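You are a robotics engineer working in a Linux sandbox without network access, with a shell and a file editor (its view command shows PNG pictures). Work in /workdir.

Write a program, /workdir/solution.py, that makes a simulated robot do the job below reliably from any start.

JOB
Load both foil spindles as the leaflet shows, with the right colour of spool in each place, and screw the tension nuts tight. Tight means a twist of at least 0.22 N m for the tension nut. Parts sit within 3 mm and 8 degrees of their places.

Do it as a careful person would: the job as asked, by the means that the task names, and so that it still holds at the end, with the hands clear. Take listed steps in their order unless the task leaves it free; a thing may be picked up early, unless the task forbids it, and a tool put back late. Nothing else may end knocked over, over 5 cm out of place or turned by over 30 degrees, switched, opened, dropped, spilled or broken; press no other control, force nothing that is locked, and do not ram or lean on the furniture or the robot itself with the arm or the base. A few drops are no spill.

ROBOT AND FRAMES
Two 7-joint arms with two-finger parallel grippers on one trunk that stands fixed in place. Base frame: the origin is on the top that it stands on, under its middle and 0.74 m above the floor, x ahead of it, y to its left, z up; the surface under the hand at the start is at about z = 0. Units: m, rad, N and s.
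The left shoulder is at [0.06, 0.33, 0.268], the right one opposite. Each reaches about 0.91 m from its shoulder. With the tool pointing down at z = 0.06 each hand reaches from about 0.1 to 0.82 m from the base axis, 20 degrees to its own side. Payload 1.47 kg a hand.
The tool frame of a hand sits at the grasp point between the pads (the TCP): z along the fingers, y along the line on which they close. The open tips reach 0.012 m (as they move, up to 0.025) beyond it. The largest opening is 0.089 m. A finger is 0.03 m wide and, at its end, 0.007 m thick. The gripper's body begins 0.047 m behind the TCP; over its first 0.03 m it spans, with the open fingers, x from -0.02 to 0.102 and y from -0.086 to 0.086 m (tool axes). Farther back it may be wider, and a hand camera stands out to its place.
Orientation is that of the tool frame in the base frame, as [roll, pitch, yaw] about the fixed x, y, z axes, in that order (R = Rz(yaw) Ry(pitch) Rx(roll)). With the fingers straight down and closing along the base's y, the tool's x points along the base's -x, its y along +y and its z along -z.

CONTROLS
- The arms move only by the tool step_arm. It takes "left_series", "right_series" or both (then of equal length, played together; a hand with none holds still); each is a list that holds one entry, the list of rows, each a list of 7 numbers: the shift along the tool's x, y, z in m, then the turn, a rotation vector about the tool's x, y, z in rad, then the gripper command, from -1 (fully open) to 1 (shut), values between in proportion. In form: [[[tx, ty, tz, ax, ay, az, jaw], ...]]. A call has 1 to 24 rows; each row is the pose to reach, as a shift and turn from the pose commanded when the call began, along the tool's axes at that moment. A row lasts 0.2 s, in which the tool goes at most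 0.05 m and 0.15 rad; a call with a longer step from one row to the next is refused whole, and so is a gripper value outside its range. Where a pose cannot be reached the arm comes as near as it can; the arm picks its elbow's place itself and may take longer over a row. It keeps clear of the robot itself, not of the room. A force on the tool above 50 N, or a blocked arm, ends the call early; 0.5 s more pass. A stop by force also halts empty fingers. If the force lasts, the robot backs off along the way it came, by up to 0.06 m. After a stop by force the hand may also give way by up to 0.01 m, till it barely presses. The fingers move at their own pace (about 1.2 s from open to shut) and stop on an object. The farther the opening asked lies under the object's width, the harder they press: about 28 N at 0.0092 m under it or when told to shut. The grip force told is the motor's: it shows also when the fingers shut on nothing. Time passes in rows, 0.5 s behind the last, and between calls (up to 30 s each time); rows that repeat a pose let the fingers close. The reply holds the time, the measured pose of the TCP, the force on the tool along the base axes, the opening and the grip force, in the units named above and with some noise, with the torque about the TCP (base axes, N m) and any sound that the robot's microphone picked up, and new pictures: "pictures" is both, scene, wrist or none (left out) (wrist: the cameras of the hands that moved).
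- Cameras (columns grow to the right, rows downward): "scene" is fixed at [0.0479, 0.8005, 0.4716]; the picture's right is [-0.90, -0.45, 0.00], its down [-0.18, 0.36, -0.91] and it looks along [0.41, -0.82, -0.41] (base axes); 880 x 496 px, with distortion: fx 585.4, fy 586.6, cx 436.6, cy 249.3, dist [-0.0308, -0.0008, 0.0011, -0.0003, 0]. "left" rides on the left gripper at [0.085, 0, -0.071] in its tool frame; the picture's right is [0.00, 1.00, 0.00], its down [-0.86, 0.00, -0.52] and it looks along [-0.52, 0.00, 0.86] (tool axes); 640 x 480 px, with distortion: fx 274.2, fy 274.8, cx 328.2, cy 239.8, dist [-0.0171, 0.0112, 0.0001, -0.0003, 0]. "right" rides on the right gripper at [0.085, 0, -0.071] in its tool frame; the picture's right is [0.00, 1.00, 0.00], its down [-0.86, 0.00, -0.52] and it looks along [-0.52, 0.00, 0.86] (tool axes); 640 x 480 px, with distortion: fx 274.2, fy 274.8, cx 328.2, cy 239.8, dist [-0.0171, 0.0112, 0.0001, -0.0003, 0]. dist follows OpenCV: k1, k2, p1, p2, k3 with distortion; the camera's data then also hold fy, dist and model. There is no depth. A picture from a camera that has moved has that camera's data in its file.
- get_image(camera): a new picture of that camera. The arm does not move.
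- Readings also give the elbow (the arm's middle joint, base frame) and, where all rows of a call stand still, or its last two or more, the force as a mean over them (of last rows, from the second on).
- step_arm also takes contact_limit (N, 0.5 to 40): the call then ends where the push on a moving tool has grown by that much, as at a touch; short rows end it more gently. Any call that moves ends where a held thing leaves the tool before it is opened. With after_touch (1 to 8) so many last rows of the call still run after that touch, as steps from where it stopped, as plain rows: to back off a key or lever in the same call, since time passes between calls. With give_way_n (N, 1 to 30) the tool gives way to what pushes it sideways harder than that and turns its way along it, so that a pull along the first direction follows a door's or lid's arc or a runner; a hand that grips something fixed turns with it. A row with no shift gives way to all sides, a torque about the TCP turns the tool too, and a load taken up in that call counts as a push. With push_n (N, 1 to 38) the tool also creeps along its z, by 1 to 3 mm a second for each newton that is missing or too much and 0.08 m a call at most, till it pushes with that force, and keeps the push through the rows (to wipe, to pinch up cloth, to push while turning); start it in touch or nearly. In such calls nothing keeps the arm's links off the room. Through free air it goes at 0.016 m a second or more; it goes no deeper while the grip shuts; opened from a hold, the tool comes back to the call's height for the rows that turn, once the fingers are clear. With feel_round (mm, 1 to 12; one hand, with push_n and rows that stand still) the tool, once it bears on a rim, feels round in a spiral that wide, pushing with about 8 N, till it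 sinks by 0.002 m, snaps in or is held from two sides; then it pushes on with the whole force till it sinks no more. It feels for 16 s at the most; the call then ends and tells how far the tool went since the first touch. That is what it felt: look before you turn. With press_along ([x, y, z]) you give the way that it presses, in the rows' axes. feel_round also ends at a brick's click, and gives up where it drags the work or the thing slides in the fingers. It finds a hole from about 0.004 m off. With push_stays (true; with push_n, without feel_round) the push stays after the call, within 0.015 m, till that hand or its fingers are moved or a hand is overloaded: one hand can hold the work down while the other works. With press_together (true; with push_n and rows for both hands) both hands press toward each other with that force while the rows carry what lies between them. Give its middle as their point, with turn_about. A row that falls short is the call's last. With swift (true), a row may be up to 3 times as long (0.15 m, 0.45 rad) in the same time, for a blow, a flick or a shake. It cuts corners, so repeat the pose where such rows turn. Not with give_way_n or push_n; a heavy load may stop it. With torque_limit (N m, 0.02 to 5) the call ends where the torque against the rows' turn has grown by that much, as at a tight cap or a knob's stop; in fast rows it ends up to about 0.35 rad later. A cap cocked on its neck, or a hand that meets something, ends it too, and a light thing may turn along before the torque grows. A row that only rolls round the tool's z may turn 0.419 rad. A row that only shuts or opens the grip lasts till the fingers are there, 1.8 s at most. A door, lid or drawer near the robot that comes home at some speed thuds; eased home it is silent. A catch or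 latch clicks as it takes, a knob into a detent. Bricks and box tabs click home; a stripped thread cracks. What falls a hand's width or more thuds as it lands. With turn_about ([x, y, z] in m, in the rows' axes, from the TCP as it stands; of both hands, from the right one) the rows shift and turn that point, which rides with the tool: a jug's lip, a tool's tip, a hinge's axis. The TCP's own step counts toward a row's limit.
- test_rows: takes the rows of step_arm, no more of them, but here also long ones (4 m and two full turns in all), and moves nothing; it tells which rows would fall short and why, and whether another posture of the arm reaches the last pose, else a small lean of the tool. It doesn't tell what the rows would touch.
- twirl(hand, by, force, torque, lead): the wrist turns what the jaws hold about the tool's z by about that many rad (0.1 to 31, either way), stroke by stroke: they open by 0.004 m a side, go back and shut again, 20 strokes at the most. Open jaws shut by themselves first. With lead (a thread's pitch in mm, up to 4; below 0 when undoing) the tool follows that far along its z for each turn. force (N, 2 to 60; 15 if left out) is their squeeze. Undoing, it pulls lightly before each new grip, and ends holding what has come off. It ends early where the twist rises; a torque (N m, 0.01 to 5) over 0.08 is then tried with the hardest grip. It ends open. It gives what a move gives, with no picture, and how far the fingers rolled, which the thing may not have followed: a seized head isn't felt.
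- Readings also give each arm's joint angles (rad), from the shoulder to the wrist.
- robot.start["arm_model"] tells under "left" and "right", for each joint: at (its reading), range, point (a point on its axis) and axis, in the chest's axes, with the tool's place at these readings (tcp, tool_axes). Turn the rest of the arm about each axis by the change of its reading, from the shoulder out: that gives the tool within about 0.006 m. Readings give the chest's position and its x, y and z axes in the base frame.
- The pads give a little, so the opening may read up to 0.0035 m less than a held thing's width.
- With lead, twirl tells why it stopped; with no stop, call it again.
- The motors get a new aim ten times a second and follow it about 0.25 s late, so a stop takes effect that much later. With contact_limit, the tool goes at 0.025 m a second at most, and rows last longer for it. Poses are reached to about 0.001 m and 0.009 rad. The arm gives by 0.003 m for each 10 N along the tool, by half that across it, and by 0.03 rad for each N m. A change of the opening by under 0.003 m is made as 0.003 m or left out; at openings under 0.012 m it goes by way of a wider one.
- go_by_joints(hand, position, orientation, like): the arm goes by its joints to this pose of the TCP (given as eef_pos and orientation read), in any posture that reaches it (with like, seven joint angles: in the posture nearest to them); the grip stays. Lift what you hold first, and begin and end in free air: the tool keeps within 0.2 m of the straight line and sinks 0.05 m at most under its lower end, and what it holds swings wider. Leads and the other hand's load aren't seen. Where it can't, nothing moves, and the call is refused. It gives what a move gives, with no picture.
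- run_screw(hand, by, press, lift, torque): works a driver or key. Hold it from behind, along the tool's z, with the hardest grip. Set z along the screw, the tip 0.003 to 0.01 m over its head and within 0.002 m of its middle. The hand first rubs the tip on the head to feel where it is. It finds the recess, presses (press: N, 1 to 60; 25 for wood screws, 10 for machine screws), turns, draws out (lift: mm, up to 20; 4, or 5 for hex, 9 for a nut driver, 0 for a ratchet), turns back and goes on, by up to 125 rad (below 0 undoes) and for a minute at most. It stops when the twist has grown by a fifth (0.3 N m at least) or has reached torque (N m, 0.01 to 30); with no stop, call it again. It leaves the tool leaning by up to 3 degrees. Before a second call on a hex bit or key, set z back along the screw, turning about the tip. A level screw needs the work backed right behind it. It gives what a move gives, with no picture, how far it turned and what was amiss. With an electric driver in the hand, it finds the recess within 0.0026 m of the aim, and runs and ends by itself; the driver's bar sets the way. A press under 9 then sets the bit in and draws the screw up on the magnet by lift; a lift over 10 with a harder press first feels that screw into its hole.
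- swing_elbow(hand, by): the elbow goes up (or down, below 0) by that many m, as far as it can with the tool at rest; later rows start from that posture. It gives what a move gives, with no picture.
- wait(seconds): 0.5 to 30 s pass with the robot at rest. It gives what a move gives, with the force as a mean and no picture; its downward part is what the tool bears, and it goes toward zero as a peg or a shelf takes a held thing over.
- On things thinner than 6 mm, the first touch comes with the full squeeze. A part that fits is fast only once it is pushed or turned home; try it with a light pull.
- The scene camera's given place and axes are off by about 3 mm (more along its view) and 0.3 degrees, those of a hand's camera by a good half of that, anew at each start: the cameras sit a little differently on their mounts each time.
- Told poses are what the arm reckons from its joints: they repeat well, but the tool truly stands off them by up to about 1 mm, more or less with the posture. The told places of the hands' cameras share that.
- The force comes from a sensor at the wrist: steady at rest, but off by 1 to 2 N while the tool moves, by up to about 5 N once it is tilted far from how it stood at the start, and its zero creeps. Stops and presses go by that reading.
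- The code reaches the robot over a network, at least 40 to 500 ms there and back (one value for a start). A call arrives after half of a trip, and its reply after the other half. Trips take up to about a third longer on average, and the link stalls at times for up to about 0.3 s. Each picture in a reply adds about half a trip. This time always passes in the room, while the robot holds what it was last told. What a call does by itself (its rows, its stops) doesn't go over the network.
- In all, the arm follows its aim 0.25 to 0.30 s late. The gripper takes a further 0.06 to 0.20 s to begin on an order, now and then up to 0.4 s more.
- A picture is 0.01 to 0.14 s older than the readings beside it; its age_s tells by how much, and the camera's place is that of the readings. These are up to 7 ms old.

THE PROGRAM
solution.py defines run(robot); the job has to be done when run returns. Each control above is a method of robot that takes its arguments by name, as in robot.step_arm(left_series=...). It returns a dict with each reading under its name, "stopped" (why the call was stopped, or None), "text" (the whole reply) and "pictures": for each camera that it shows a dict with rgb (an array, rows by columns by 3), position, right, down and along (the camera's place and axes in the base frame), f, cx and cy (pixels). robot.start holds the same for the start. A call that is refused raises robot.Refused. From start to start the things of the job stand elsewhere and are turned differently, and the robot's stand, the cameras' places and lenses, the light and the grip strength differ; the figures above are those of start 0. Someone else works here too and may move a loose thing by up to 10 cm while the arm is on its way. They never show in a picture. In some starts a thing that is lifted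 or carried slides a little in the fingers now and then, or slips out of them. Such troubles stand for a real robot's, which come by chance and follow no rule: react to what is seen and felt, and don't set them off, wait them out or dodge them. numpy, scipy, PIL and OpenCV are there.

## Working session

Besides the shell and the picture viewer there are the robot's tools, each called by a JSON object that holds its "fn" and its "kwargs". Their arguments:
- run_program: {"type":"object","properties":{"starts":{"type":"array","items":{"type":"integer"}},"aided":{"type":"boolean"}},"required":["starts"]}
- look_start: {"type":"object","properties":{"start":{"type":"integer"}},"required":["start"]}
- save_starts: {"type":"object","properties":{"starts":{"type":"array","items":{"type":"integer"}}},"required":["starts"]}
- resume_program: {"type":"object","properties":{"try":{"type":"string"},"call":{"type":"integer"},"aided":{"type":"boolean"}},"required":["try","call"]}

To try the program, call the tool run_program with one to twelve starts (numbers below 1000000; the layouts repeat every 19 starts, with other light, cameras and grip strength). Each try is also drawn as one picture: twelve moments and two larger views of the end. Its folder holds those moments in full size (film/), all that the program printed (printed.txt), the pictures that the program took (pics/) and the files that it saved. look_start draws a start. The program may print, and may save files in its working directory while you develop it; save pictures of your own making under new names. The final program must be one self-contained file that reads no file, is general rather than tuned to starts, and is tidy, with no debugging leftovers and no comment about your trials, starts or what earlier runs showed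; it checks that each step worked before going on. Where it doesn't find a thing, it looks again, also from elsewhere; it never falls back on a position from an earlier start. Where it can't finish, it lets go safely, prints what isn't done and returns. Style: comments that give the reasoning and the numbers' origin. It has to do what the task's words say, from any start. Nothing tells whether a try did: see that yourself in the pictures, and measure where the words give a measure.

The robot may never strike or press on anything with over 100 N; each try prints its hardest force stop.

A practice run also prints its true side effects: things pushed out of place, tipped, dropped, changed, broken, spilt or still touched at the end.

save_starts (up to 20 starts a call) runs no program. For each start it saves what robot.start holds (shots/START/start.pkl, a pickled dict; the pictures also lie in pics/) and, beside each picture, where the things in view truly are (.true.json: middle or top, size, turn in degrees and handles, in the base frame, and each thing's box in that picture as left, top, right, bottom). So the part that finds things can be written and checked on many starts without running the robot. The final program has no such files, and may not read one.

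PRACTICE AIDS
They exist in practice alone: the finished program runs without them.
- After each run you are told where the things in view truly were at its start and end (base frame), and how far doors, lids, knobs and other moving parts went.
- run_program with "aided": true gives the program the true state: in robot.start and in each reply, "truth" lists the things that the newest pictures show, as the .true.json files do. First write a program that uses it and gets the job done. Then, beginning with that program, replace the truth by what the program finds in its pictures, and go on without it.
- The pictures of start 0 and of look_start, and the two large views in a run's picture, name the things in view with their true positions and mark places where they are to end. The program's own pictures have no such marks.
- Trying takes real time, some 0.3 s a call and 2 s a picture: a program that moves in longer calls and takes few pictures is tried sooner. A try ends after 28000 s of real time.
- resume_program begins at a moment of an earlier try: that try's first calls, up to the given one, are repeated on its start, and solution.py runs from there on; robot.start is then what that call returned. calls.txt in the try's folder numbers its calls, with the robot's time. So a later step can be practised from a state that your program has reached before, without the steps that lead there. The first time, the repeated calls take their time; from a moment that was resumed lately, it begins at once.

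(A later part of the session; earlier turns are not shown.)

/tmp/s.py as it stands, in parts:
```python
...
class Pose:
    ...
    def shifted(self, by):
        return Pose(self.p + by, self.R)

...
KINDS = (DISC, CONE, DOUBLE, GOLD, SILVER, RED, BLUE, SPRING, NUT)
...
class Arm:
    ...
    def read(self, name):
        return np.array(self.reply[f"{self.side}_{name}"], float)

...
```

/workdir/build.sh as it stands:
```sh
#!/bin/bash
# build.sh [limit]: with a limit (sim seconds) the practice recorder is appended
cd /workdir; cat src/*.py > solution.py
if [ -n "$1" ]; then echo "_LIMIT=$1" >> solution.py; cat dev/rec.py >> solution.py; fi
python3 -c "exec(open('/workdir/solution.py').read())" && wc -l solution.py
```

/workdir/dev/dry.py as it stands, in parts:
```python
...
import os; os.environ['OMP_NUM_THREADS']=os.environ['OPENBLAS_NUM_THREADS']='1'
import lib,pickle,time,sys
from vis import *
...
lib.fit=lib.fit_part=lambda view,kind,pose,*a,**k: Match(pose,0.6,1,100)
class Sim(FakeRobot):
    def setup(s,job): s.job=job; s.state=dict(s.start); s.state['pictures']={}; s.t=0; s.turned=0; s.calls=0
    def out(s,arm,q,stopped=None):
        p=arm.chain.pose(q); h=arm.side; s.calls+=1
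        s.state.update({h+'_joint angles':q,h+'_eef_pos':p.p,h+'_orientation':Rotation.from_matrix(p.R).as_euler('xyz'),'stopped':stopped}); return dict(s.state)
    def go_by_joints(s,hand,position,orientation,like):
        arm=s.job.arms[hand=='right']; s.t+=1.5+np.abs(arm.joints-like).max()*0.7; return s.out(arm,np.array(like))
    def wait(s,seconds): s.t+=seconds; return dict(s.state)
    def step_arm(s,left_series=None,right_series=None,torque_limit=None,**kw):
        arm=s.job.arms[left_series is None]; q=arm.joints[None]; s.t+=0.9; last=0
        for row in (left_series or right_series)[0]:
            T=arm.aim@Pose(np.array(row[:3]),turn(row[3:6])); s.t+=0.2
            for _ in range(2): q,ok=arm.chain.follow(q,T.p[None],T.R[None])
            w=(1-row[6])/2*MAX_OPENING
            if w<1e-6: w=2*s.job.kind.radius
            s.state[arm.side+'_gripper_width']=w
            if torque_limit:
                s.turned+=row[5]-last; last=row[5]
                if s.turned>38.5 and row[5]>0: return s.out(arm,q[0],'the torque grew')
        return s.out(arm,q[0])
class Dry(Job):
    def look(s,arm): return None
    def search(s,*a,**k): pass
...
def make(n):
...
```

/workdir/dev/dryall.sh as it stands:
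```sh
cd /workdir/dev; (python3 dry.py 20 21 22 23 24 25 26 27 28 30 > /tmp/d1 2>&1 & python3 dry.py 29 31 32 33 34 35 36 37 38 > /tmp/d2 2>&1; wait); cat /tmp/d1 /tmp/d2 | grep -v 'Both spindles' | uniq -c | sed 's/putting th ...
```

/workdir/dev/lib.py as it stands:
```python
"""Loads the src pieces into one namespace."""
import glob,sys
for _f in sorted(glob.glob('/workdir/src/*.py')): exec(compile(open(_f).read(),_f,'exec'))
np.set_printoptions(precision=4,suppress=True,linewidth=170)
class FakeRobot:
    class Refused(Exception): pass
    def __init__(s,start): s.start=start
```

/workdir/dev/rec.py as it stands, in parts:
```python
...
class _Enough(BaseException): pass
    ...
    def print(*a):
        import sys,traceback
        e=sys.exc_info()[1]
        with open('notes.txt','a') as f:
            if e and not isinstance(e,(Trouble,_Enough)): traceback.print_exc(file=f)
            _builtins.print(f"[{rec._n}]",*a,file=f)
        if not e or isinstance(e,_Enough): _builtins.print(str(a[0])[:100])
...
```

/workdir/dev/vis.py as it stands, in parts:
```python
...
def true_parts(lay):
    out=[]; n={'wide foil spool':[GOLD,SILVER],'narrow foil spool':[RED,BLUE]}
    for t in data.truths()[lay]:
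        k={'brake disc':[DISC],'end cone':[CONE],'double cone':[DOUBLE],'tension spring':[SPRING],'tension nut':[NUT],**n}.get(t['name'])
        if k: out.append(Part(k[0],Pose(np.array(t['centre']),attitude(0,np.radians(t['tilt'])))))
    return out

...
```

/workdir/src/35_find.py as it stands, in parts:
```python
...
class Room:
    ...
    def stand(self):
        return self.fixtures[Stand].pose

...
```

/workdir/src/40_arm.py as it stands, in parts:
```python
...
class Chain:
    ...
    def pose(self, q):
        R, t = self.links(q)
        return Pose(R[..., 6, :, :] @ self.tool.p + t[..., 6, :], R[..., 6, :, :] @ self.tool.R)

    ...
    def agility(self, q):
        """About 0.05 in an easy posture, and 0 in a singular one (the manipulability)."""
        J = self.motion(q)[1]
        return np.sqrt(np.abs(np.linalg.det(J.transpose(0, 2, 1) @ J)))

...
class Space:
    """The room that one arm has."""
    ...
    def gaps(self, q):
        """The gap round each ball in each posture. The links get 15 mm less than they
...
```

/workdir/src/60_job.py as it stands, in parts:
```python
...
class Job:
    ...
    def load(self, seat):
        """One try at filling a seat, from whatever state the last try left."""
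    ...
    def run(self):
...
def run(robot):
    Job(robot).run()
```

```bash
cd /workdir && python3 - <<'E'
p='dev/dry.py'; s=open(p).read()
s=s.replace("def look(s,arm): return None","def look(s,arm): return types.SimpleNamespace(camera=arm.pose)")
s=s.replace("import lib,pickle,time,sys","import lib,pickle,time,sys,types")
s=s.replace("class Sim(FakeRobot):","lib.skin_share=lambda *a,**k:0\nclass Sim(FakeRobot):")
open(p,'w').write(s)
E
time (timeout 560 bash dev/dryall.sh 2>&1 | head -60)
```

```text
 1 == 20 1
 1 r l-43/2.1 l l-43/2.4 lrl r58/2.4 lll r-43/4.0 lll N2.1r N2.2 | cpu 34 sim 627 calls 296
 1 == 21 2
 1  r58/1.2  r58/1.6 rrrrrrrrrrrrl N2.2r N2.3 | cpu 20 sim 608 calls 296
 1 == 22 3
 1 lrlllrllllr r-43/1.1 rrr N5.1r N2.4 | cpu 20 sim 639 calls 308
 1 == 23 4
 1 r r40/1.6 r r40/1.8 rr r20/1.3 rrrrrrrr N2.5r N2.1 | cpu 23 sim 571 calls 272
 1 == 24 5
 1 l l40/1.7 llllrllllllll N2.2l N2.2 | cpu 17 sim 584 calls 281
 1 == 25 6
 1 rlrrrrrrlllrrll N2.5r N2.2 | cpu 20 sim 628 calls 301
 1 == 26 7
 1 rlrrrrl l58/1.3 lllr r58/1.1 rr N2.4r N2.2 | cpu 25 sim 611 calls 294
 1 == 27 8
 1  r58/1.3 rlrrrrrrrrrrrr N2.3r N2.2 | cpu 20 sim 596 calls 287
 1 == 28 9
 5 silver spool right: no silver spool is to be seen
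 1 Not done: silver spool right spindle; putting the end cone on the left spindle; putting the end cone on the right spindle; putting the tension spring on the left spindle; putting the tension spring on the right spindle; putting the tension nut on the l
 1 lr r40/1.6  r58/1.7 rrrrl | cpu 12 sim 280 calls 137
 1 == 30 11
 1 lrl r58/1.7 lllllllllrr N2.2r N2.2 | cpu 21 sim 627 calls 303
 1 == 29 10
 2 tension spring right: no free way for the left arm
 1 tension spring right: no free way for the right arm
 1  r49/2.4  r-43/3.5 r r49/4.1  r-30/1.2  r-30/2.3 rrrrr r-30/0.9 r l58/3.2  l58/5.2  r58/5.9 l N2.2 r-30/1.1  N2.7 | cpu 81 sim 683 calls 329
 1 == 31 12
 1 r r40/1.6 r r58/1.6 rrrrlllllll N2.2r N2.2 | cpu 26 sim 602 calls 289
 1 == 32 13
 1  r49/1.3 rr r58/1.5 rrrrrrrrrrr N2.2r N2.1 | cpu 20 sim 571 calls 278
 1 == 33 14
 1 rrr l40/3.2 lr r-43/0.9 llllllll N2.2l N2.3 | cpu 23 sim 595 calls 286
 1 == 34 15
 1 rrrrrrrrlllrlrr N2.1 r0/1.0  N3.0 | cpu 17 sim 582 calls 278
 1 == 35 16
 1 llllrrrrlllllrr N2.2r N2.3 | cpu 20 sim 606 calls 293
 1 == 36 17
 1 ll r40/1.7  l40/2.0 lr l-43/0.7 r l0/1.2 rrrrrr N4.8 r-30/1.2  N2.4 | cpu 24 sim 639 calls 308
 1 == 37 18
 1 r l-43/2.1 lrrrll l0/0.5 llllll N2.3r N2.2 | cpu 23 sim 628 calls 309
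 1 == 38 0
 1 lrllrrrrrllrrrl N2.2r N2.2 | cpu 19 sim 629 calls 302
real	4m12.510s
user	7m42.853s
sys	0m0.324s
```

```bash
cd /workdir/dev && python3 - <<'E' 2>&1 | head -60
import pickle,numpy as np
import lib
from lib import *
from data import *
R=pickle.load(open('rooms.pkl','rb'))
for k,p,Rm,e in R[28]['parts']: print(KINDS[k].name,p,round(e))
print()
for p in true_parts(9): print(p.kind.name,p.pose.p)
print(sorted(R))
E
cat data.py | head -60
```

```text
end cone [0.2803 0.2756 0.011 ] 170
red spool [0.4497 0.3551 0.015 ] 172
tension spring [0.1392 0.4356 0.01  ] 27
end cone [0.2133 0.2791 0.011 ] 96
tension nut [0.3632 0.301  0.008 ] 69
tension nut [ 0.3485 -0.3499  0.008 ] 89
brake disc [0.2888 0.1614 0.005 ] 117
double cone [0.3772 0.2123 0.017 ] 105
gold spool [ 0.6236 -0.1778  0.025 ] 116
double cone [0.1911 0.0312 0.017 ] 116
tension spring [ 0.4572 -0.3166  0.01  ] 62
brake disc [ 0.5198 -0.1556  0.005 ] 111
end cone [ 0.093  -0.2315  0.011 ] 99
end cone [ 0.2202 -0.2026  0.011 ] 100
blue spool [ 0.3539 -0.1765  0.015 ] 212

Traceback (most recent call last):
  File "<stdin>", line 8, in <module>
NameError: name 'true_parts' is not defined
import pickle, glob, os, json, cv2, numpy as np
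def log(run):
    out=[]
    with open(run+'/log.pkl','rb') as f:
        while True:
            try: out.append(pickle.load(f))
            except Exception: break
    return out
def index(run):
    p=run+'/index.pkl'
    cache='/tmp/idx_'+os.path.basename(run)+'.pkl'
    if os.path.exists(cache): return pickle.load(open(cache,'rb'))
    d={int(cv2.imread(f).astype('int64').sum()):f for f in sorted(glob.glob(run+'/pics/*.png'))}
    pickle.dump(d,open(cache,'wb')); return d
def shots(run,cams=('left','right')):
    """(call number, camera, picture dict, reply, file)"""
    idx=index(run); out=[]
    for n,(name,kw,r) in enumerate(log(run)):
        for c,p in (r.get('pictures') or {}).items():
            if c in cams and p['sum'] in idx: out.append((n,c,p,r,idx[p['sum']]))
    return out
def pic(s):
    p=dict(s[2]); p['rgb']=cv2.imread(s[4])[...,::-1].copy(); return p
def startno(run): return int(run.split('start')[-1])
SURVEYS=sorted(glob.glob('/workdir/runs/01[012]_start*'),key=startno)
def truths():
    cache='/workdir/dev/truths.pkl'
    if os.path.exists(cache): return pickle.load(open(cache,'rb'))
    T={}
    for run in SURVEYS:
        L=T.setdefault(startno(run)%19,[])
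        for name,kw,r in log(run):
            for t in r.get('truth') or []:
                if not any(u['name']==t['name'] and np.hypot(*np.subtract(u['centre'],t['centre'])[:2])<0.02 for u in L): L.append(t)
    for f in glob.glob('/workdir/shots/*/pics/*.true.json'):
        L=T[int(f.split('/')[3])%19]
        for t in json.load(open(f))['things']:
            if not any(u['name']==t['name'] and np.hypot(*np.subtract(u['centre'],t['centre'])[:2])<0.02 for u in L): L.append(t)
    pickle.dump(T,open(cache,'wb')); return T
```

```bash
cd /workdir && ls runs | tail -22; cat runs/025_start91476/printed.txt | head -40; nproc
```

```text
023_start166
023_start169
024_start18227
024_start200636
024_start228609
024_start271771
024_start312369
024_start349922
024_start486820
024_start510129
024_start716551
024_start912347
025_start159657
025_start166570
025_start174689
025_start4115
025_start555801
025_start770742
025_start771336
025_start8520
025_start91476
027_start4115
putting the brake disc on the left spindle: the brake disc is not to be seen in its place
putting the brake disc on the right spindle: the brake disc is no longer between the fingers
putting the brake disc on the right spindle: the brake disc is not as it was seen before
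putting the end cone on the right spindle: the end cone is no longer between the fingers
putting the tension spring on the right spindle: no way to take the tension spring
putting the tension spring on the right spindle: no way to take the tension spring
putting the tension nut on the right spindle: the tension nut is not in the fingers
putting the tension nut on the right spindle: the tension nut needs another grip
putting the tension nut on the right spindle: the tension nut is not as it was seen before
putting the tension nut on the right spindle: the tension nut is not as it was seen before
putting the tension nut on the right spindle: the tension nut is not as it was seen before
putting the tension nut on the right spindle: the tension nut is not as it was seen before
putting the tension nut on the right spindle: the tension nut is not as it was seen before
putting the tension nut on the right spindle: the tension nut is not as it was seen before
putting the tension nut on the right spindle: the tension nut is not as it was seen before
putting the tension nut on the right spindle: the tension nut is not as it was seen before
putting the tension nut on the right spindle: the tension nut is no longer between the fingers
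putting the tension nut on the right spindle: the tension nut is no longer between the fingers
Both spindles are loaded and tight.
2
```

```bash
cd /workdir/dev && ls ../runs/027_start4115 ../runs/026* 2>&1 | head; cat > t84.py <<'E'
from dry import *
import sys
lib.TRIES=20
n=int(sys.argv[1])
for seed in map(int,sys.argv[2:]):
    sim,job=make(n); job.rng=np.random.default_rng(seed); r=np.random.default_rng(seed+100)
    for p in job.room.loose: p.pose=p.pose.shifted(np.r_[r.normal(0,0.002,2),0])
    t=time.time(); print('==',n,n%19,seed); job.run(); print(job.line,'| cpu %.0f sim %.0f calls %d'%(time.time()-t,sim.t,sim.calls),flush=True)
E
(timeout 560 python3 t84.py 29 1 2 3 > /tmp/e1 2>&1 & timeout 560 python3 t84.py 29 4 5 6 > /tmp/e2 2>&1; wait); cat /tmp/e1 /tmp/e2 | uniq -c | cut -c1-240 | head -60
```

```text
ls: cannot access '../runs/026*': No such file or directory
../runs/027_start4115:
calls.txt
film
film.png
pics
printed.txt
solution.py
st.pkl
      1 == 29 10 1
      2 ..... putting the tension spring on the right spindle: no free way for the left arm
      1 ..... putting the tension spring on the right spindle: no free way for the right arm
      1 ..... Both spindles are loaded and tight.
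      1  r49/2.4  r49/4.6 r r49/3.7  r-30/1.1  r-30/2.2 rrrrr r-30/0.8 r l58/3.5  l58/5.5  r58/6.3 l N2.2 r-30/1.0  N2.7 | cpu 78 sim 676 calls 328
      1 == 29 10 2
      1 ..... putting the brake disc on the left spindle: no free way for the right arm
      1 ..... putting the blue spool on the right spindle: no free way for the left arm
      2 ..... putting the tension spring on the right spindle: no free way for the left arm
      1 ..... Both spindles are loaded and tight.
      1  r49/2.4  r-43/2.6  r-43/2.5 r r58/5.8 r l40/2.2  l-30/2.4 rrrrr r-30/0.8 r l58/3.5  l58/5.5  r58/5.6 l N2.2 r-30/1.0  N2.7 | cpu 95 sim 690 calls 332
      1 == 29 10 3
      4 ..... putting the blue spool on the right spindle: no free way for the left arm
      2 ..... putting the tension spring on the right spindle: no free way for the left arm
      1 ..... putting the tension spring on the right spindle: no free way for the right arm
      1 ..... Both spindles are loaded and tight.
      1  r49/2.4  r-43/2.5 l l58/6.0 r l40/2.4 lrrrr r-30/0.9 r l58/3.2  l58/5.2  r58/6.0 l N2.2 r-30/1.0  N2.7 | cpu 113 sim 708 calls 340
      1 == 29 10 4
      3 ..... putting the tension spring on the right spindle: no free way for the left arm
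      1 ..... Both spindles are loaded and tight.
      1  r49/2.4  r49/4.3 r r49/4.0  r-30/1.2  r-30/2.2 rrrrr r-30/0.9 r l58/2.8  l58/4.8  l58/4.8  r58/5.7 l N2.2 r-30/1.5  N2.7 | cpu 83 sim 665 calls 322
      1 == 29 10 5
      2 ..... putting the tension spring on the right spindle: no free way for the left arm
      1 ..... Both spindles are loaded and tight.
      1  r49/2.4  r-43/3.2 r r58/6.1 r r-30/2.5 rrrrr r-30/0.9 r l58/3.2  l58/5.2  r58/5.9 l N2.2 r-30/1.0  N2.7 | cpu 78 sim 698 calls 337
      1 == 29 10 6
      1 ..... putting the blue spool on the right spindle: no free way for the left arm
      2 ..... putting the tension spring on the right spindle: no free way for the left arm
      1 ..... Both spindles are loaded and tight.
      1  r49/2.4  r49/4.3 r r58/6.5 r l40/2.5  r-30/2.6 rrrrr r-30/0.8 r l58/3.2  l58/5.2  r58/6.0 l N2.2 r-30/1.0  N2.7 | cpu 89 sim 692 calls 332
```

```bash
cd /workdir/dev && cat > t85.py <<'E'
from dry import *
import sys
lib.TRIES=20
n=29; seed=int(sys.argv[1])
sim,job=make(n); job.rng=np.random.default_rng(seed); r=np.random.default_rng(seed+100)
for p in job.room.loose: p.pose=p.pose.shifted(np.r_[r.normal(0,0.002,2),0])
orig=Space.route; fails=[]
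def route(s,a,b,rng):
    t=time.time(); w=orig(s,a,b,rng)
    if w is None:
        ends=np.array([a,b]); g=s.gaps(ends)
        print('FAIL %.1fs'%(time.time()-t),'\n',ends,'\n tool',s.chain.pose(ends).p,'\n gaps',g.min(1),g.argmin(1),'agil',s.chain.agility(ends))
        fails.append((s,a,b))
    return w
Space.route=route
job.run(); print(job.line)
print('stand',job.room.stand.p,'park',list(job.parking.values()))
import dill
E
sed -i 's/^import dill/import pickle\nfor k,(s,a,b) in enumerate(fails):\n    print(k,[orig(s,a,b,np.random.default_rng(j)) is not None for j in range(3)],flush=True)/' t85.py
(timeout 560 python3 t85.py 3 > /tmp/e1 2>&1 & timeout 560 python3 t85.py 2 > /tmp/e2 2>&1; wait); cat /tmp/e1 /tmp/e2 | cut -c1-200 | head -120
```

```text
FAIL 7.6s 
 [[ 1.2947  0.2496  0.2071  2.2949  1.3462  0.4773 -2.0741]
 [ 0.9076  0.516   0.0901  1.4644  0.5251  1.5835 -2.2543]] 
 tool [[ 0.0449 -0.1878  0.0888]
 [ 0.2396 -0.1709  0.2128]] 
 gaps [0.0124 0.0184] [36 82] agil [0.034  0.0763]
..... putting the blue spool on the right spindle: no free way for the left arm
FAIL 7.1s 
 [[ 1.2947  0.2496  0.2071  2.2949  1.3462  0.4773 -2.0741]
 [ 1.4426  0.6089 -0.6611  1.4303  0.84    1.7643 -2.4343]] 
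 tool [[ 0.0449 -0.1878  0.0888]
 [ 0.2396 -0.1708  0.2128]] 
 gaps [0.0124 0.0184] [36 82] agil [0.034  0.0691]
..... putting the blue spool on the right spindle: no free way for the left arm
FAIL 7.2s 
 [[ 1.2947  0.2496  0.2071  2.2949  1.3462  0.4773 -2.0741]
 [ 0.3767  0.6612  0.8336  1.4884  0.1612  1.4771 -2.0143]] 
 tool [[ 0.0449 -0.1878  0.0888]
 [ 0.2396 -0.1709  0.2128]] 
 gaps [0.0124 0.0184] [36 82] agil [0.034  0.0683]
..... putting the blue spool on the right spindle: no free way for the left arm
FAIL 6.9s 
 [[ 1.2947  0.2496  0.2071  2.2949  1.3462  0.4773 -2.0741]
 [ 0.9285 -0.2992  0.4114  2.6001  1.1351  0.2755 -1.2343]] 
 tool [[ 0.0449 -0.1878  0.0888]
 [ 0.1851 -0.1164  0.2128]] 
 gaps [0.0124 0.0184] [36 82] agil [0.034  0.0154]
..... putting the blue spool on the right spindle: no free way for the left arm
FAIL 7.1s 
 [[-1.4    -0.8     0.      2.3     0.      1.6416  0.    ]
 [ 2.5931  0.6443 -0.1248  1.7452 -0.4913  1.6218  2.6657]] 
 tool [[ 0.1006  0.5651  0.3648]
 [-0.1722 -0.0115  0.0876]] 
 gaps [0.0343 0.0156] [ 6 21] agil [0.0555 0.0835]
..... putting the tension spring on the right spindle: no free way for the left arm
FAIL 7.1s 
 [[-1.4    -0.8     0.      2.3     0.      1.6416  0.    ]
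 [ 2.5931  0.6443 -0.1248  1.7452 -0.4913  1.6218  2.6657]] 
 tool [[ 0.1006  0.5651  0.3648]
 [-0.1722 -0.0115  0.0876]] 
 gaps [0.0343 0.0156] [ 6 21] agil [0.0555 0.0835]
..... putting the tension spring on the right spindle: no free way for the left arm
FAIL 4.9s 
 [[-2.9294  0.9401 -1.0075  1.8332  0.0441  1.4934  2.2458]
 [ 0.4432  0.0814  0.0889  2.1563  0.2366  1.8899 -2.9143]] 
 tool [[-0.1722 -0.0115  0.0876]
 [ 0.2307 -0.1588  0.2116]] 
 gaps [0.0138 0.0219] [21 82] agil [0.0736 0.0624]
..... putting the tension spring on the right spindle: no free way for the right arm
..... Both spindles are loaded and tight.
 r49/2.4  r-43/2.5 l l58/6.0 r l40/2.4 lrrrr r-30/0.9 r l58/3.2  l58/5.2  r58/6.0 l N2.2 r-30/1.0  N2.7
stand [ 0.2307 -0.1288  0.    ] park [array([-1.4   , -0.8   ,  0.    ,  2.3   ,  0.    ,  1.6416,  0.    ]), array([ 1.    , -0.8   ,  0.    ,  1.3   ,  0.    ,  2.6416,  0.    ])]
0 [False, True, False]
1 [False, True, False]
2 [True, True, False]
3 [True, True, True]
4 [False, False, False]
5 [False, False, False]
6 [True, True, False]
FAIL 6.5s 
 [[ 1.072  -0.55   -0.429   2.224  -0.222   1.431  -2.412 ]
 [ 2.6055  0.3797  0.3474  2.6666  2.1577 -1.0245 -0.0343]] 
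 tool [[ 0.3533 -0.1676  0.3228]
 [-0.0361 -0.1175  0.0888]] 
 gaps [0.0577 0.0167] [12 21] agil [0.0556 0.0224]
..... putting the brake disc on the left spindle: no free way for the right arm
FAIL 7.4s 
 [[-1.4    -0.8     0.      2.3     0.      1.6416  0.    ]
 [ 1.2672  0.2503  0.2242  2.2951  1.335   0.4799 -2.0743]] 
 tool [[ 0.1006  0.5651  0.3648]
 [ 0.0492 -0.1874  0.0888]] 
 gaps [0.0343 0.0129] [ 6 36] agil [0.0555 0.034 ]
..... putting the blue spool on the right spindle: no free way for the left arm
FAIL 7.3s 
 [[-1.4    -0.8     0.      2.3     0.      1.6416  0.    ]
 [ 2.5561  0.6569 -0.0933  1.7203 -0.5116  1.6331  2.6657]] 
 tool [[ 0.1006  0.5651  0.3648]
 [-0.1727 -0.0191  0.0876]] 
 gaps [0.0343 0.0133] [6 7] agil [0.0555 0.0839]
..... putting the tension spring on the right spindle: no free way for the left arm
FAIL 7.1s 
 [[-1.4    -0.8     0.      2.3     0.      1.6416  0.    ]
 [ 2.5561  0.6569 -0.0933  1.7203 -0.5116  1.6331  2.6657]] 
 tool [[ 0.1006  0.5651  0.3648]
 [-0.1727 -0.0191  0.0876]] 
 gaps [0.0343 0.0133] [6 7] agil [0.0555 0.0839]
..... putting the tension spring on the right spindle: no free way for the left arm
..... Both spindles are loaded and tight.
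 r49/2.4  r-43/2.6  r-43/2.5 r r58/5.8 r l40/2.2  l-30/2.4 rrrrr r-30/0.8 r l58/3.5  l58/5.5  r58/5.6 l N2.2 r-30/1.0  N2.7
stand [ 0.2307 -0.1288  0.    ] park [array([-1.4   , -0.8   ,  0.    ,  2.3   ,  0.    ,  1.6416,  0.    ]), array([ 1.    , -0.8   ,  0.    ,  1.3   ,  0.    ,  2.6416,  0.    ])]
0 [True, True, True]
1 [False, False, True]
2 [False, False, False]
3 [False, False, False]
```

```bash
cd /workdir && ./build.sh && python3 -m pyflakes solution.py 2>&1 | head; awk 'length>120' solution.py | wc -l; python3 - <<'E'
import random
random.seed(2612)
L=list(range(19)); random.shuffle(L)
out=[]
for l in L:
    n=random.randrange(1000,50000)*19+l
    out.append(n)
print(out[:9],[n%19 for n in out[:9]]); print(out[9:],[n%19 for n in out[9:]])
E
```

```text
1950 solution.py
python3.13: No module named pyflakes
0
[280818, 738653, 183799, 509197, 489083, 721099, 482209, 213494, 225221] [17, 9, 12, 16, 4, 11, 8, 10, 14]
[683832, 352430, 816683, 479575, 115901, 83450, 90390, 348118, 273898, 586345] [3, 18, 6, 15, 1, 2, 7, 0, 13, 5]
```

{"fn": "run_program", "kwargs": {"starts": [4115,91476,166570,280818,738653,183799,509197,489083,721099,482209,213494,225221]}}

```text
start 4115: the program ran to its end; ended at 779 s after 383 calls; force stops 0; side effects: none; picture: runs/028_start4115/film.png
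truly, at the start (base frame, m): spindle stand middle [0.429, 0.107, 0.085], turned -94.0 degrees; brake disc middle [0.308, -0.08, 0.005], turned 177.0 degrees; end cone middle [0.341, 0.471, 0.011], turned 128.0 degrees; wide foil spool middle [0.48, -0.097, 0.025], turned -117.0 degrees; double cone middle [0.247, 0.223, 0.017], turned 144.0 degrees; narrow foil spool middle [0.439, 0.398, 0.015], turned -69.0 degrees; end cone middle [0.233, 0.37, 0.011], turned -79.0 degrees; tension spring middle [0.555, 0.154, 0.01], turned 22.0 degrees; brake disc middle [0.491, -0.225, 0.005], turned -92.0 degrees; end cone middle [0.367, -0.36, 0.011], turned 26.0 degrees; narrow foil spool middle [0.384, -0.214, 0.015], turned -42.0 degrees; double cone middle [0.191, 0.123, 0.017], turned -1.0 degrees; wide foil spool middle [0.389, 0.306, 0.025], turned -69.0 degrees; end cone middle [0.207, -0.27, 0.011], turned -124.0 degrees; tension spring middle [0.295, -0.203, 0.01], turned 139.0 degrees; tension nut middle [0.316, 0.283, 0.008], turned 171.0 degrees
truly, at the end (base frame, m): spindle stand middle [0.429, 0.107, 0.085], turned -94.0 degrees; brake disc middle [0.433, 0.169, 0.021], turned -156.0 degrees; end cone middle [0.433, 0.169, 0.037], turned 54.0 degrees; wide foil spool middle [0.433, 0.169, 0.061], turned -132.0 degrees; double cone middle [0.425, 0.045, 0.071], turned 144.0 degrees; narrow foil spool middle [0.434, 0.169, 0.111], turned -129.0 degrees; end cone middle [0.425, 0.045, 0.125], turned -92.0 degrees; tension spring middle [0.425, 0.045, 0.146], turned 52.0 degrees; brake disc middle [0.425, 0.045, 0.021], turned -73.0 degrees; end cone middle [0.425, 0.045, 0.037], turned -139.0 degrees; narrow foil spool middle [0.426, 0.045, 0.051],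 turned -72.0 degrees; double cone middle [0.434, 0.169, 0.091], turned 44.0 degrees; wide foil spool middle [0.425, 0.045, 0.101], turned -84.0 degrees; end cone middle [0.433, 0.169, 0.125], turned -93.0 degrees; tension spring middle [0.433, 0.169, 0.146], turned 124.0 degrees; tension nut middle [0.433, 0.169, 0.164], turned 170.0 degrees
Both spindles are loaded and tight.

start 91476: the program ran to its end; ended at 877 s after 376 calls; force stops 0; side effects: none; picture: runs/028_start91476/film.png
truly, at the start (base frame, m): spindle stand middle [0.231, -0.129, 0.085], turned -138.0 degrees; brake disc middle [0.137, -0.078, 0.005], turned -1.0 degrees; end cone middle [0.17, 0.036, 0.011], turned 161.0 degrees; wide foil spool middle [0.25, -0.403, 0.025], turned -38.0 degrees; double cone middle [0.218, 0.163, 0.017], turned -76.0 degrees; narrow foil spool middle [0.393, 0.137, 0.015], turned -121.0 degrees; end cone middle [0.353, 0.206, 0.011], turned -160.0 degrees; tension spring middle [0.101, 0.134, 0.01], turned 129.0 degrees; end cone middle [0.062, 0.084, 0.011], turned 139.0 degrees; narrow foil spool middle [0.037, -0.196, 0.015], turned 81.0 degrees; double cone middle [-0.135, -0.344, 0.017], turned -56.0 degrees; wide foil spool middle [0.323, 0.081, 0.025], turned 67.0 degrees; tension spring middle [-0.134, -0.015, 0.01], turned -112.0 degrees; tension nut middle [0.489, 0.232, 0.008], turned 21.0 degrees; tension nut middle [-0.082, -0.288, 0.008], turned -149.0 degrees; spindle leaflet middle [0.61, 0.011, 0.133], turned -134.0 degrees
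truly, at the end (base frame, m): spindle stand middle [0.231, -0.129, 0.085], turned -137.0 degrees; brake disc middle [0.186, -0.171, 0.021], turned -45.0 degrees; end cone middle [0.277, -0.087, 0.037], turned -164.0 degrees; wide foil spool middle [0.277, -0.087, 0.061], turned -38.0 degrees; double cone middle [0.276, -0.087, 0.091], turned -61.0 degrees; narrow foil spool middle [0.276, -0.087, 0.111], turned -76.0 degrees; end cone middle [0.186, -0.171, 0.125], turned -117.0 degrees; tension spring middle [0.277, -0.087, 0.146], turned 100.0 degrees; brake disc middle [0.277, -0.087, 0.021], turned 137.0 degrees; end cone middle [0.186, -0.172, 0.037], turned 104.0 degrees; narrow foil spool middle [0.186, -0.172, 0.051], turned 6.0 degrees; double cone middle [0.186, -0.171, 0.071], turned -162.0 degrees; wide foil spool middle [0.186, -0.172, 0.101], turned 67.0 degrees; end cone middle [0.277, -0.087, 0.125], turned 180.0 degrees; tension spring middle [0.186, -0.171, 0.146], turned 67.0 degrees; tension nut middle [0.186, -0.171, 0.164], turned 82.0 degrees
putting the tension spring on the right spindle: no free way for the left arm
putting the tension spring on the right spindle: no free way for the left arm
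putting the tension spring on the right spindle: no free way for the right arm
Both spindles are loaded and tight.

start 166570: the program ran to its end; ended at 680 s after 334 calls; force stops 0; side effects: none; picture: runs/028_start166570/film.png
truly, at the start (base frame, m): spindle stand middle [0.453, -0.035, 0.085], turned -90.0 degrees; brake disc middle [0.339, 0.179, 0.005], turned -135.0 degrees; end cone middle [0.194, 0.069, 0.011], turned -134.0 degrees; wide foil spool middle [0.446, -0.218, 0.025], turned -38.0 degrees; double cone middle [0.582, 0.015, 0.017], turned 165.0 degrees; narrow foil spool middle [0.451, 0.3, 0.015], turned -84.0 degrees; end cone middle [0.143, 0.231, 0.011], turned -84.0 degrees; tension spring middle [0.415, 0.226, 0.01], turned -166.0 degrees; brake disc middle [0.322, -0.059, 0.005], turned 158.0 degrees; narrow foil spool middle [0.596, -0.295, 0.015], turned 173.0 degrees; double cone middle [0.566, -0.166, 0.017], turned -146.0 degrees; wide foil spool middle [0.481, 0.168, 0.025], turned -47.0 degrees; end cone middle [0.276, -0.266, 0.011], turned -125.0 degrees; tension spring middle [0.589, -0.075, 0.01], turned 34.0 degrees; tension nut middle [0.228, 0.351, 0.008], turned -93.0 degrees; tension nut middle [0.397, -0.488, 0.008], turned -91.0 degrees
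truly, at the end (base frame, m): spindle stand middle [0.453, -0.035, 0.085], turned -90.0 degrees; brake disc middle [0.453, 0.027, 0.021], turned -119.0 degrees; end cone middle [0.453, 0.027, 0.037], turned -89.0 degrees; wide foil spool middle [0.453, 0.027, 0.061], turned -23.0 degrees; double cone middle [0.453, -0.097, 0.071], turned -165.0 degrees; narrow foil spool middle [0.453, 0.027, 0.111], turned -109.0 degrees; end cone middle [0.453, 0.028, 0.125], turned -17.0 degrees; tension spring middle [0.453, -0.097, 0.146], turned -166.0 degrees; brake disc middle [0.453, -0.097, 0.021], turned 123.0 degrees; end cone middle [0.453, -0.097, 0.037], turned -43.0 degrees; narrow foil spool middle [0.453, -0.097, 0.051], turned -128.0 degrees; double cone middle [0.453, 0.027, 0.091], turned -102.0 degrees; wide foil spool middle [0.453, -0.097, 0.101], turned -78.0 degrees; end cone middle [0.454, -0.097, 0.125], turned -125.0 degrees; tension spring middle [0.453, 0.027, 0.146], turned 80.0 degrees; tension nut middle [0.453, 0.027, 0.164], turned -124.0 degrees
Both spindles are loaded and tight.

start 280818: the program ran to its end; ended at 808 s after 354 calls; force stops 0; side effects: none; picture: runs/028_start280818/film.png
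truly, at the start (base frame, m): spindle stand middle [0.198, -0.172, 0.085], turned 0.0 degrees; brake disc middle [0.243, -0.022, 0.005], turned 104.0 degrees; end cone middle [0.214, 0.072, 0.011], turned 96.0 degrees; wide foil spool middle [0.391, -0.217, 0.025], turned -136.0 degrees; double cone middle [0.169, 0.252, 0.017], turned -166.0 degrees; narrow foil spool middle [0.374, 0.285, 0.015], turned 2.0 degrees; end cone middle [0.292, 0.275, 0.011], turned -81.0 degrees; tension spring middle [0.419, -0.002, 0.01], turned -164.0 degrees; brake disc middle [0.345, -0.042, 0.005], turned -7.0 degrees; end cone middle [0.487, -0.343, 0.011], turned -114.0 degrees; narrow foil spool middle [0.378, -0.317, 0.015], turned -60.0 degrees; double cone middle [0.339, -0.454, 0.017], turned 68.0 degrees; wide foil spool middle [0.3, 0.078, 0.025], turned -64.0 degrees; end cone middle [0.255, -0.376, 0.011], turned -67.0 degrees; tension spring middle [0.358, -0.392, 0.01], turned -109.0 degrees; tension nut middle [0.38, 0.185, 0.008], turned -13.0 degrees
truly, at the end (base frame, m): spindle stand middle [0.198, -0.172, 0.085], turned 0.0 degrees; wide foil spool middle [0.137, -0.171, 0.061], turned 179.0 degrees; double cone middle [0.136, -0.172, 0.091], turned -91.0 degrees; narrow foil spool middle [0.137, -0.172, 0.111], turned -103.0 degrees; end cone middle [0.261, -0.172, 0.125], turned -66.0 degrees; tension spring middle [0.137, -0.172, 0.146], turned -105.0 degrees; brake disc middle [0.137, -0.172, 0.021], turned -102.0 degrees; narrow foil spool middle [0.26, -0.172, 0.051], turned -15.0 degrees; wide foil spool middle [0.26, -0.172, 0.101], turned -64.0 degrees; end cone middle [0.137, -0.172, 0.125], turned -6.0 degrees; tension spring middle [0.261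, -0.172, 0.146], turned -49.0 degrees; tension nut middle [0.136, -0.172, 0.164], turned 38.0 degrees; tension nut middle [0.26, -0.172, 0.164], turned 108.0 degrees
putting the brake disc on the left spindle: the way down for the brake disc is not free
Both spindles are loaded and tight.

start 738653: the program ran to its end; ended at 905 s after 388 calls; force stops 0; side effects: none; picture: runs/028_start738653/film.png
truly, at the start (base frame, m): 
truly, at the end (base frame, m): spindle stand middle [0.469, 0.001, 0.085], turned -28.0 degrees; brake disc middle [0.524, -0.029, 0.021], turned 136.0 degrees; end cone middle [0.415, 0.03, 0.037], turned 16.0 degrees; wide foil spool middle [0.415, 0.03, 0.061], turned -15.0 degrees; double cone middle [0.415, 0.03, 0.091], turned 83.0 degrees; narrow foil spool middle [0.415, 0.03, 0.111], turned -5.0 degrees; end cone middle [0.415, 0.03, 0.125], turned 178.0 degrees; tension spring middle [0.414, 0.03, 0.146], turned -97.0 degrees; brake disc middle [0.414, 0.03, 0.021], turned 78.0 degrees; end cone middle [0.524, -0.028, 0.037], turned 98.0 degrees; narrow foil spool middle [0.524, -0.029, 0.051], turned -98.0 degrees; double cone middle [0.524, -0.029, 0.071], turned -108.0 degrees; wide foil spool middle [0.524, -0.029, 0.101], turned 175.0 degrees; end cone middle [0.524, -0.029, 0.125], turned 39.0 degrees; tension spring middle [0.524, -0.029, 0.146], turned 34.0 degrees; tension nut middle [0.414, 0.03, 0.164], turned -89.0 degrees
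putting the end cone on the right spindle: the end cone is not as it was seen before
putting the tension nut on the right spindle: the tension nut is not in the fingers
putting the tension nut on the right spindle: the tension nut is not as it was seen before
putting the tension nut on the right spindle: the tension nut needs another grip
Both spindles are loaded and tight.

start 183799: the program ran to its end; ended at 65 s after 218 calls; force stops 0; side effects: none; picture: runs/028_start183799/film.png
truly, at the start (base frame, m): 
truly, at the end (base frame, m): spindle stand middle [0.484, 0.05, 0.085], turned -161.0 degrees; brake disc middle [0.286, -0.033, 0.005], turned 70.0 degrees; end cone middle [0.304, 0.328, 0.011], turned 124.0 degrees; wide foil spool middle [0.556, -0.115, 0.025], turned 66.0 degrees; double cone middle [0.302, 0.129, 0.017], turned 132.0 degrees; narrow foil spool middle [0.463, 0.317, 0.015], turned -135.0 degrees; end cone middle [0.198, 0.379, 0.011], turned -121.0 degrees; tension spring middle [0.206, 0.11, 0.01], turned 88.0 degrees; brake disc middle [0.479, -0.354, 0.005], turned 10.0 degrees; end cone middle [0.337, -0.349, 0.011], turned 24.0 degrees; narrow foil spool middle [0.547, -0.234, 0.015], turned -28.0 degrees; double cone middle [0.324, -0.18, 0.017], turned 39.0 degrees; wide foil spool middle [0.415, 0.205, 0.025], turned 106.0 degrees; tension spring middle [0.431, -0.142, 0.01], turned 172.0 degrees; tension nut middle [0.294, 0.214, 0.008], turned -30.0 degrees; tension nut middle [0.409, -0.329, 0.008], turned -173.0 degrees
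e
putting the brake disc on the left spindle: the left arm did not reach its posture
putting the brake disc on the left spindle: the left arm did not reach its posture
putting the brake disc on the left spindle: the left arm did not reach its posture
putting the brake disc on the left spindle: the left arm did not reach its posture
putting the brake disc on the left spindle: the left arm did not reach its posture
clearing the left hand: the left arm did not reach its posture
clearing the left hand: the left arm did not reach its posture
clearing the left hand: the left arm did not reach its posture
clearing the left hand: the left arm did not reach its posture
clearing the left hand: the left arm did not reach its posture
clearing the left hand: the left arm did not reach its posture
clearing the left hand: the left arm did not reach its posture
clearing the left hand: the left arm did not reach its posture
clearing the left hand: the left arm did not reach its posture
clearing the left hand: the left arm did not reach its posture
clearing the left hand: the left arm did not reach its posture
clearing the left hand: the left arm did not reach its posture
clearing the left hand: the left arm did not reach its posture
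clearing the left hand: the left arm did not reach its posture
clearing the left hand: the left arm did not reach its posture
clearing the left hand: the left arm did not reach its posture
clearing the left hand: the left arm did not reach its posture
clearing the left hand: the left arm did not reach its posture
clearing the left hand: the left arm did not reach its posture
clearing the left hand: the left arm did not reach its posture
Not done: putting the brake disc on the left spindle; putting the brake disc on the right spindle; putting the end cone on the left spindle; putting the end cone on the right spindle; putting the gold spool on the left spindle; putting the blue spool on the right spindle; putting the double cone on the left spindle; putting the double cone on the right spindle; putting the red spool on the left spindle; putting the silver spool on the right spindle; putting the end cone on the left spindle; putting the end cone on the right spindle; putting the tension spring on the left spindle; putting the tension spring on the right spindle; putting the tension nut on the left spindle; tightening the tension nut on the left spindle; putting the tension nut on the right spindle; tightening the tension nut on the right spindle

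start 509197: the program ran to its end; ended at 793 s after 341 calls; force stops 0; side effects: none; picture: runs/028_start509197/film.png
truly, at the start (base frame, m): spindle stand middle [0.453, -0.035, 0.085], turned -90.0 degrees; brake disc middle [0.339, 0.179, 0.005], turned -135.0 degrees; end cone middle [0.194, 0.069, 0.011], turned -134.0 degrees; wide foil spool middle [0.446, -0.218, 0.025], turned -38.0 degrees; double cone middle [0.582, 0.015, 0.017], turned 165.0 degrees; narrow foil spool middle [0.451, 0.3, 0.015], turned -84.0 degrees; end cone middle [0.143, 0.231, 0.011], turned -84.0 degrees; tension spring middle [0.415, 0.226, 0.01], turned -166.0 degrees; brake disc middle [0.322, -0.059, 0.005], turned 158.0 degrees; end cone middle [0.153, -0.203, 0.011], turned -73.0 degrees; narrow foil spool middle [0.596, -0.295, 0.015], turned 173.0 degrees; double cone middle [0.566, -0.166, 0.017], turned -146.0 degrees; wide foil spool middle [0.481, 0.168, 0.025], turned -47.0 degrees; end cone middle [0.276, -0.266, 0.011], turned -125.0 degrees; tension spring middle [0.589, -0.075, 0.01], turned 34.0 degrees; tension nut middle [0.228, 0.351, 0.008], turned -93.0 degrees
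truly, at the end (base frame, m): spindle stand middle [0.453, -0.035, 0.085], turned -90.0 degrees; brake disc middle [0.453, -0.097, 0.021], turned -149.0 degrees; end cone middle [0.453, -0.097, 0.037], turned 160.0 degrees; wide foil spool middle [0.453, 0.028, 0.061], turned -23.0 degrees; double cone middle [0.453, 0.027, 0.091], turned -165.0 degrees; narrow foil spool middle [0.453, 0.027, 0.111], turned -114.0 degrees; end cone middle [0.453, 0.026, 0.125], turned -9.0 degrees; tension spring middle [0.453, 0.027, 0.146], turned 179.0 degrees; brake disc middle [0.454, 0.027, 0.021], turned 178.0 degrees; end cone middle [0.453, 0.027, 0.037], turned -121.0 degrees; narrow foil spool middle [0.453, -0.098, 0.051], turned -128.0 degrees; double cone middle [0.453, -0.097, 0.071], turned -102.0 degrees; wide foil spool middle [0.453, -0.097, 0.101], turned -77.0 degrees; end cone middle [0.454, -0.097, 0.125], turned -110.0 degrees; tension spring middle [0.453, -0.097, 0.146], turned 71.0 degrees; tension nut middle [0.453, 0.027, 0.164], turned -121.0 degrees
putting the tension nut on the right spindle: the tension nut is not in the fingers
Both spindles are loaded and tight.

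start 489083: the program ran to its end; ended at 754 s after 328 calls; force stops 0; side effects: none; picture: runs/028_start489083/film.png
truly, at the start (base frame, m): 
truly, at the end (base frame, m): spindle stand middle [0.195, -0.092, 0.085], turned 58.0 degrees; wide foil spool middle [0.162, -0.144, 0.061], turned 172.0 degrees; narrow foil spool middle [0.162, -0.144, 0.111], turned -14.0 degrees; end cone middle [0.227, -0.039, 0.125], turned -26.0 degrees; narrow foil spool middle [0.228, -0.039, 0.051], turned 64.0 degrees; wide foil spool middle [0.228, -0.039, 0.101], turned 178.0 degrees; end cone middle [0.162, -0.144, 0.125], turned 9.0 degrees; tension nut middle [0.227, -0.039, 0.164], turned -106.0 degrees; tension nut middle [0.162, -0.144, 0.164], turned 128.0 degrees
putting the double cone on the right spindle: the double cone is not in the fingers
putting the double cone on the right spindle: the double cone is not to be seen in its place
putting the tension nut on the right spindle: the tension nut is not in the fingers
Both spindles are loaded and tight.

start 721099: the program ran to its end; ended at 1100 s after 432 calls; force stops 0; side effects: none; picture: runs/028_start721099/film.png
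truly, at the start (base frame, m): spindle stand middle [0.429, 0.107, 0.085], turned -94.0 degrees; brake disc middle [0.308, -0.08, 0.005], turned 177.0 degrees; end cone middle [0.341, 0.471, 0.011], turned 128.0 degrees; wide foil spool middle [0.48, -0.097, 0.025], turned -117.0 degrees; double cone middle [0.247, 0.223, 0.017], turned 144.0 degrees; narrow foil spool middle [0.439, 0.398, 0.015], turned -69.0 degrees; end cone middle [0.233, 0.37, 0.011], turned -79.0 degrees; tension spring middle [0.555, 0.154, 0.01], turned 22.0 degrees; brake disc middle [0.491, -0.225, 0.005], turned -92.0 degrees; end cone middle [0.367, -0.36, 0.011], turned 26.0 degrees; narrow foil spool middle [0.384, -0.214, 0.015], turned -42.0 degrees; double cone middle [0.191, 0.123, 0.017], turned -1.0 degrees; wide foil spool middle [0.389, 0.306, 0.025], turned -69.0 degrees; end cone middle [0.207, -0.27, 0.011], turned -124.0 degrees; tension spring middle [0.295, -0.203, 0.01], turned 139.0 degrees; tension nut middle [0.316, 0.283, 0.008], turned 171.0 degrees
truly, at the end (base frame, m): spindle stand middle [0.429, 0.107, 0.085], turned -94.0 degrees; brake disc middle [0.434, 0.169, 0.021], turned -165.0 degrees; end cone middle [0.433, 0.169, 0.037], turned 15.0 degrees; wide foil spool middle [0.433, 0.169, 0.061], turned -132.0 degrees; double cone middle [0.425, 0.045, 0.071], turned 147.0 degrees; narrow foil spool middle [0.434, 0.169, 0.111], turned -129.0 degrees; end cone middle [0.434, 0.168, 0.125], turned -167.0 degrees; tension spring middle [0.426, 0.045, 0.146], turned -8.0 degrees; brake disc middle [0.425, 0.045, 0.021], turned -74.0 degrees; end cone middle [0.425, 0.045, 0.037], turned -123.0 degrees; narrow foil spool middle [0.425, 0.045, 0.051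], turned -72.0 degrees; double cone middle [0.434, 0.168, 0.091], turned 44.0 degrees; wide foil spool middle [0.425, 0.046, 0.101], turned -99.0 degrees; end cone middle [0.425, 0.045, 0.125], turned -15.0 degrees; tension spring middle [0.434, 0.169, 0.146], turned 124.0 degrees; tension nut middle [0.433, 0.169, 0.164], turned 155.0 degrees
putting the end cone on the left spindle: the end cone is no longer between the fingers
putting the end cone on the left spindle: the end cone is not as it was seen before
putting the end cone on the left spindle: the end cone is not as it was seen before
putting the end cone on the left spindle: the end cone is not in the fingers
putting the end cone on the left spindle: the way down for the end cone is not free
putting the end cone on the right spindle: the end cone needs another grip
putting the tension spring on the right spindle: no way to take the tension spring
putting the tension spring on the right spindle: the tension spring is not as it was seen before
putting the tension nut on the left spindle: the tension nut is not in the fingers
putting the tension nut on the left spindle: the tension nut is not to be seen in its place
Both spindles are loaded and tight.

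start 482209: the program ran to its end; ended at 709 s after 327 calls; force stops 0; side effects: none; picture: runs/028_start482209/film.png
truly, at the start (base frame, m): 
truly, at the end (base frame, m): spindle stand middle [0.49, -0.165, 0.085], turned 146.0 degrees; brake disc middle [0.542, -0.2, 0.021], turned -46.0 degrees; end cone middle [0.542, -0.2, 0.037], turned 62.0 degrees; wide foil spool middle [0.542, -0.2, 0.061], turned 23.0 degrees; double cone middle [0.438, -0.132, 0.071], turned 113.0 degrees; narrow foil spool middle [0.542, -0.2, 0.111], turned 151.0 degrees; end cone middle [0.439, -0.132, 0.125], turned -75.0 degrees; tension spring middle [0.438, -0.131, 0.146], turned 175.0 degrees; brake disc middle [0.438, -0.131, 0.021], turned 179.0 degrees; end cone middle [0.438, -0.131, 0.037], turned -27.0 degrees; narrow foil spool middle [0.438, -0.132, 0.051], turned 151.0 degrees; double cone middle [0.542, -0.2, 0.091], turned 60.0 degrees; wide foil spool middle [0.438, -0.132, 0.101], turned 123.0 degrees; end cone middle [0.542, -0.2, 0.125], turned -74.0 degrees; tension spring middle [0.542, -0.2, 0.146], turned 20.0 degrees; tension nut middle [0.438, -0.131, 0.164], turned -1.0 degrees
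Both spindles are loaded and tight.

start 213494: the program ran to its end; ended at 983 s after 403 calls; force stops 0; side effects: none; picture: runs/028_start213494/film.png
truly, at the start (base frame, m): spindle stand middle [0.231, -0.129, 0.085], turned -138.0 degrees; brake disc middle [0.137, -0.078, 0.005], turned -1.0 degrees; end cone middle [0.17, 0.036, 0.011], turned 161.0 degrees; double cone middle [0.218, 0.163, 0.017], turned -76.0 degrees; narrow foil spool middle [0.393, 0.137, 0.015], turned -121.0 degrees; end cone middle [0.353, 0.206, 0.011], turned -160.0 degrees; tension spring middle [0.101, 0.134, 0.01], turned 129.0 degrees; end cone middle [0.062, 0.084, 0.011], turned 139.0 degrees; narrow foil spool middle [0.037, -0.196, 0.015], turned 81.0 degrees; double cone middle [-0.135, -0.344, 0.017], turned -56.0 degrees; wide foil spool middle [0.323, 0.081, 0.025], turned 67.0 degrees; tension spring middle [-0.134, -0.015, 0.01], turned -112.0 degrees; tension nut middle [0.489, 0.232, 0.008], turned 21.0 degrees; tension nut middle [-0.082, -0.288, 0.008], turned -149.0 degrees; spindle leaflet middle [0.61, 0.011, 0.133], turned -134.0 degrees; white coupling middle [0.617, 0.394, 0.009], turned -135.0 degrees
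truly, at the end (base frame, m): spindle stand middle [0.231, -0.129, 0.085], turned -137.0 degrees; brake disc middle [0.185, -0.171, 0.021], turned -62.0 degrees; end cone middle [0.277, -0.087, 0.037], turned -170.0 degrees; wide foil spool middle [0.277, -0.086, 0.061], turned -38.0 degrees; double cone middle [0.186, -0.171, 0.071], turned -76.0 degrees; narrow foil spool middle [0.277, -0.087, 0.111], turned -77.0 degrees; end cone middle [0.186, -0.171, 0.125], turned -116.0 degrees; tension spring middle [0.277, -0.087, 0.146], turned 100.0 degrees; brake disc middle [0.277, -0.087, 0.021], turned 112.0 degrees; end cone middle [0.186, -0.172, 0.037], turned 107.0 degrees; narrow foil spool middle [0.186, -0.172, 0.051], turned 5.0 degrees; double cone middle [0.277, -0.087, 0.091], turned -162.0 degrees; wide foil spool middle [0.186, -0.171, 0.101], turned 68.0 degrees; end cone middle [0.277, -0.087, 0.125], turned 149.0 degrees; tension spring middle [0.186, -0.171, 0.146], turned 68.0 degrees; tension nut middle [0.186, -0.171, 0.164], turned 83.0 degrees
putting the brake disc on the left spindle: the brake disc is not to be seen in its place
putting the tension spring on the right spindle: no free way for the left arm
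putting the tension spring on the right spindle: no free way for the left arm
Both spindles are loaded and tight.

start 225221: the program ran to its end; ended at 708 s after 354 calls; force stops 0; side effects: none; picture: runs/028_start225221/film.png
truly, at the start (base frame, m): 
truly, at the end (base frame, m): spindle stand middle [0.456, 0.03, 0.085], turned 177.0 degrees; brake disc middle [0.518, 0.028, 0.021], turned 136.0 degrees; end cone middle [0.394, 0.033, 0.037], turned -120.0 degrees; wide foil spool middle [0.518, 0.027, 0.061], turned -153.0 degrees; double cone middle [0.519, 0.028, 0.091], turned 15.0 degrees; narrow foil spool middle [0.519, 0.027, 0.111], turned -50.0 degrees; end cone middle [0.395, 0.033, 0.125], turned -90.0 degrees; tension spring middle [0.518, 0.027, 0.146], turned 74.0 degrees; brake disc middle [0.394, 0.033, 0.021], turned 116.0 degrees; end cone middle [0.518, 0.028, 0.037], turned -71.0 degrees; narrow foil spool middle [0.394, 0.033, 0.051], turned -165.0 degrees; double cone middle [0.395, 0.033, 0.071], turned -106.0 degrees; wide foil spool middle [0.395, 0.033, 0.101], turned -17.0 degrees; end cone middle [0.518, 0.027, 0.125], turned -79.0 degrees; tension spring middle [0.395, 0.033, 0.146], turned 74.0 degrees; tension nut middle [0.518, 0.027, 0.164], turned -58.0 degrees
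putting the brake disc on the left spindle: the brake disc is not to be seen in its place
putting the double cone on the left spindle: the double cone is no longer between the fingers
putting the double cone on the right spindle: the double cone is not as it was seen before
Both spindles are loaded and tight.
```

```bash
cd /workdir && cp solution.py dev/solution_v028.py; head -40 runs/028_start183799/calls.txt | cut -c1-420; uniq -c runs/028_start183799/printed.txt | cut -c1-200; ls runs/028_start183799/pics | head -40
```

```text
1 4.7 s go_by_joints
2 8.1 s go_by_joints
3 8.9 s step_arm
4 12.1 s go_by_joints
5 14.4 s go_by_joints
6 16.0 s step_arm
7 18.3 s go_by_joints
8 19.1 s step_arm
9 22.3 s go_by_joints
10 23.2 s step_arm
11 27.5 s go_by_joints
12 30.1 s go_by_joints
13 32.3 s go_by_joints
14 33.5 s go_by_joints
15 34.8 s go_by_joints
16 60.1 s go_by_joints
17 62.5 s go_by_joints
18 64.5 s go_by_joints
     20 putting the brake disc on the left spindle: the left arm did not reach its posture
     20 clearing the left hand: the left arm did not reach its posture
      1 Not done: putting the brake disc on the left spindle; putting the brake disc on the right spindle; putting the end cone on the left spindle; putting the end cone on the right spindle; putting 
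000_left.json
000_left.png
000_right.json
000_right.png
000_scene.json
000_scene.png
004_right.json
004_right.png
008_right.json
008_right.png
010_right.json
010_right.png
013_left.json
013_left.png
```

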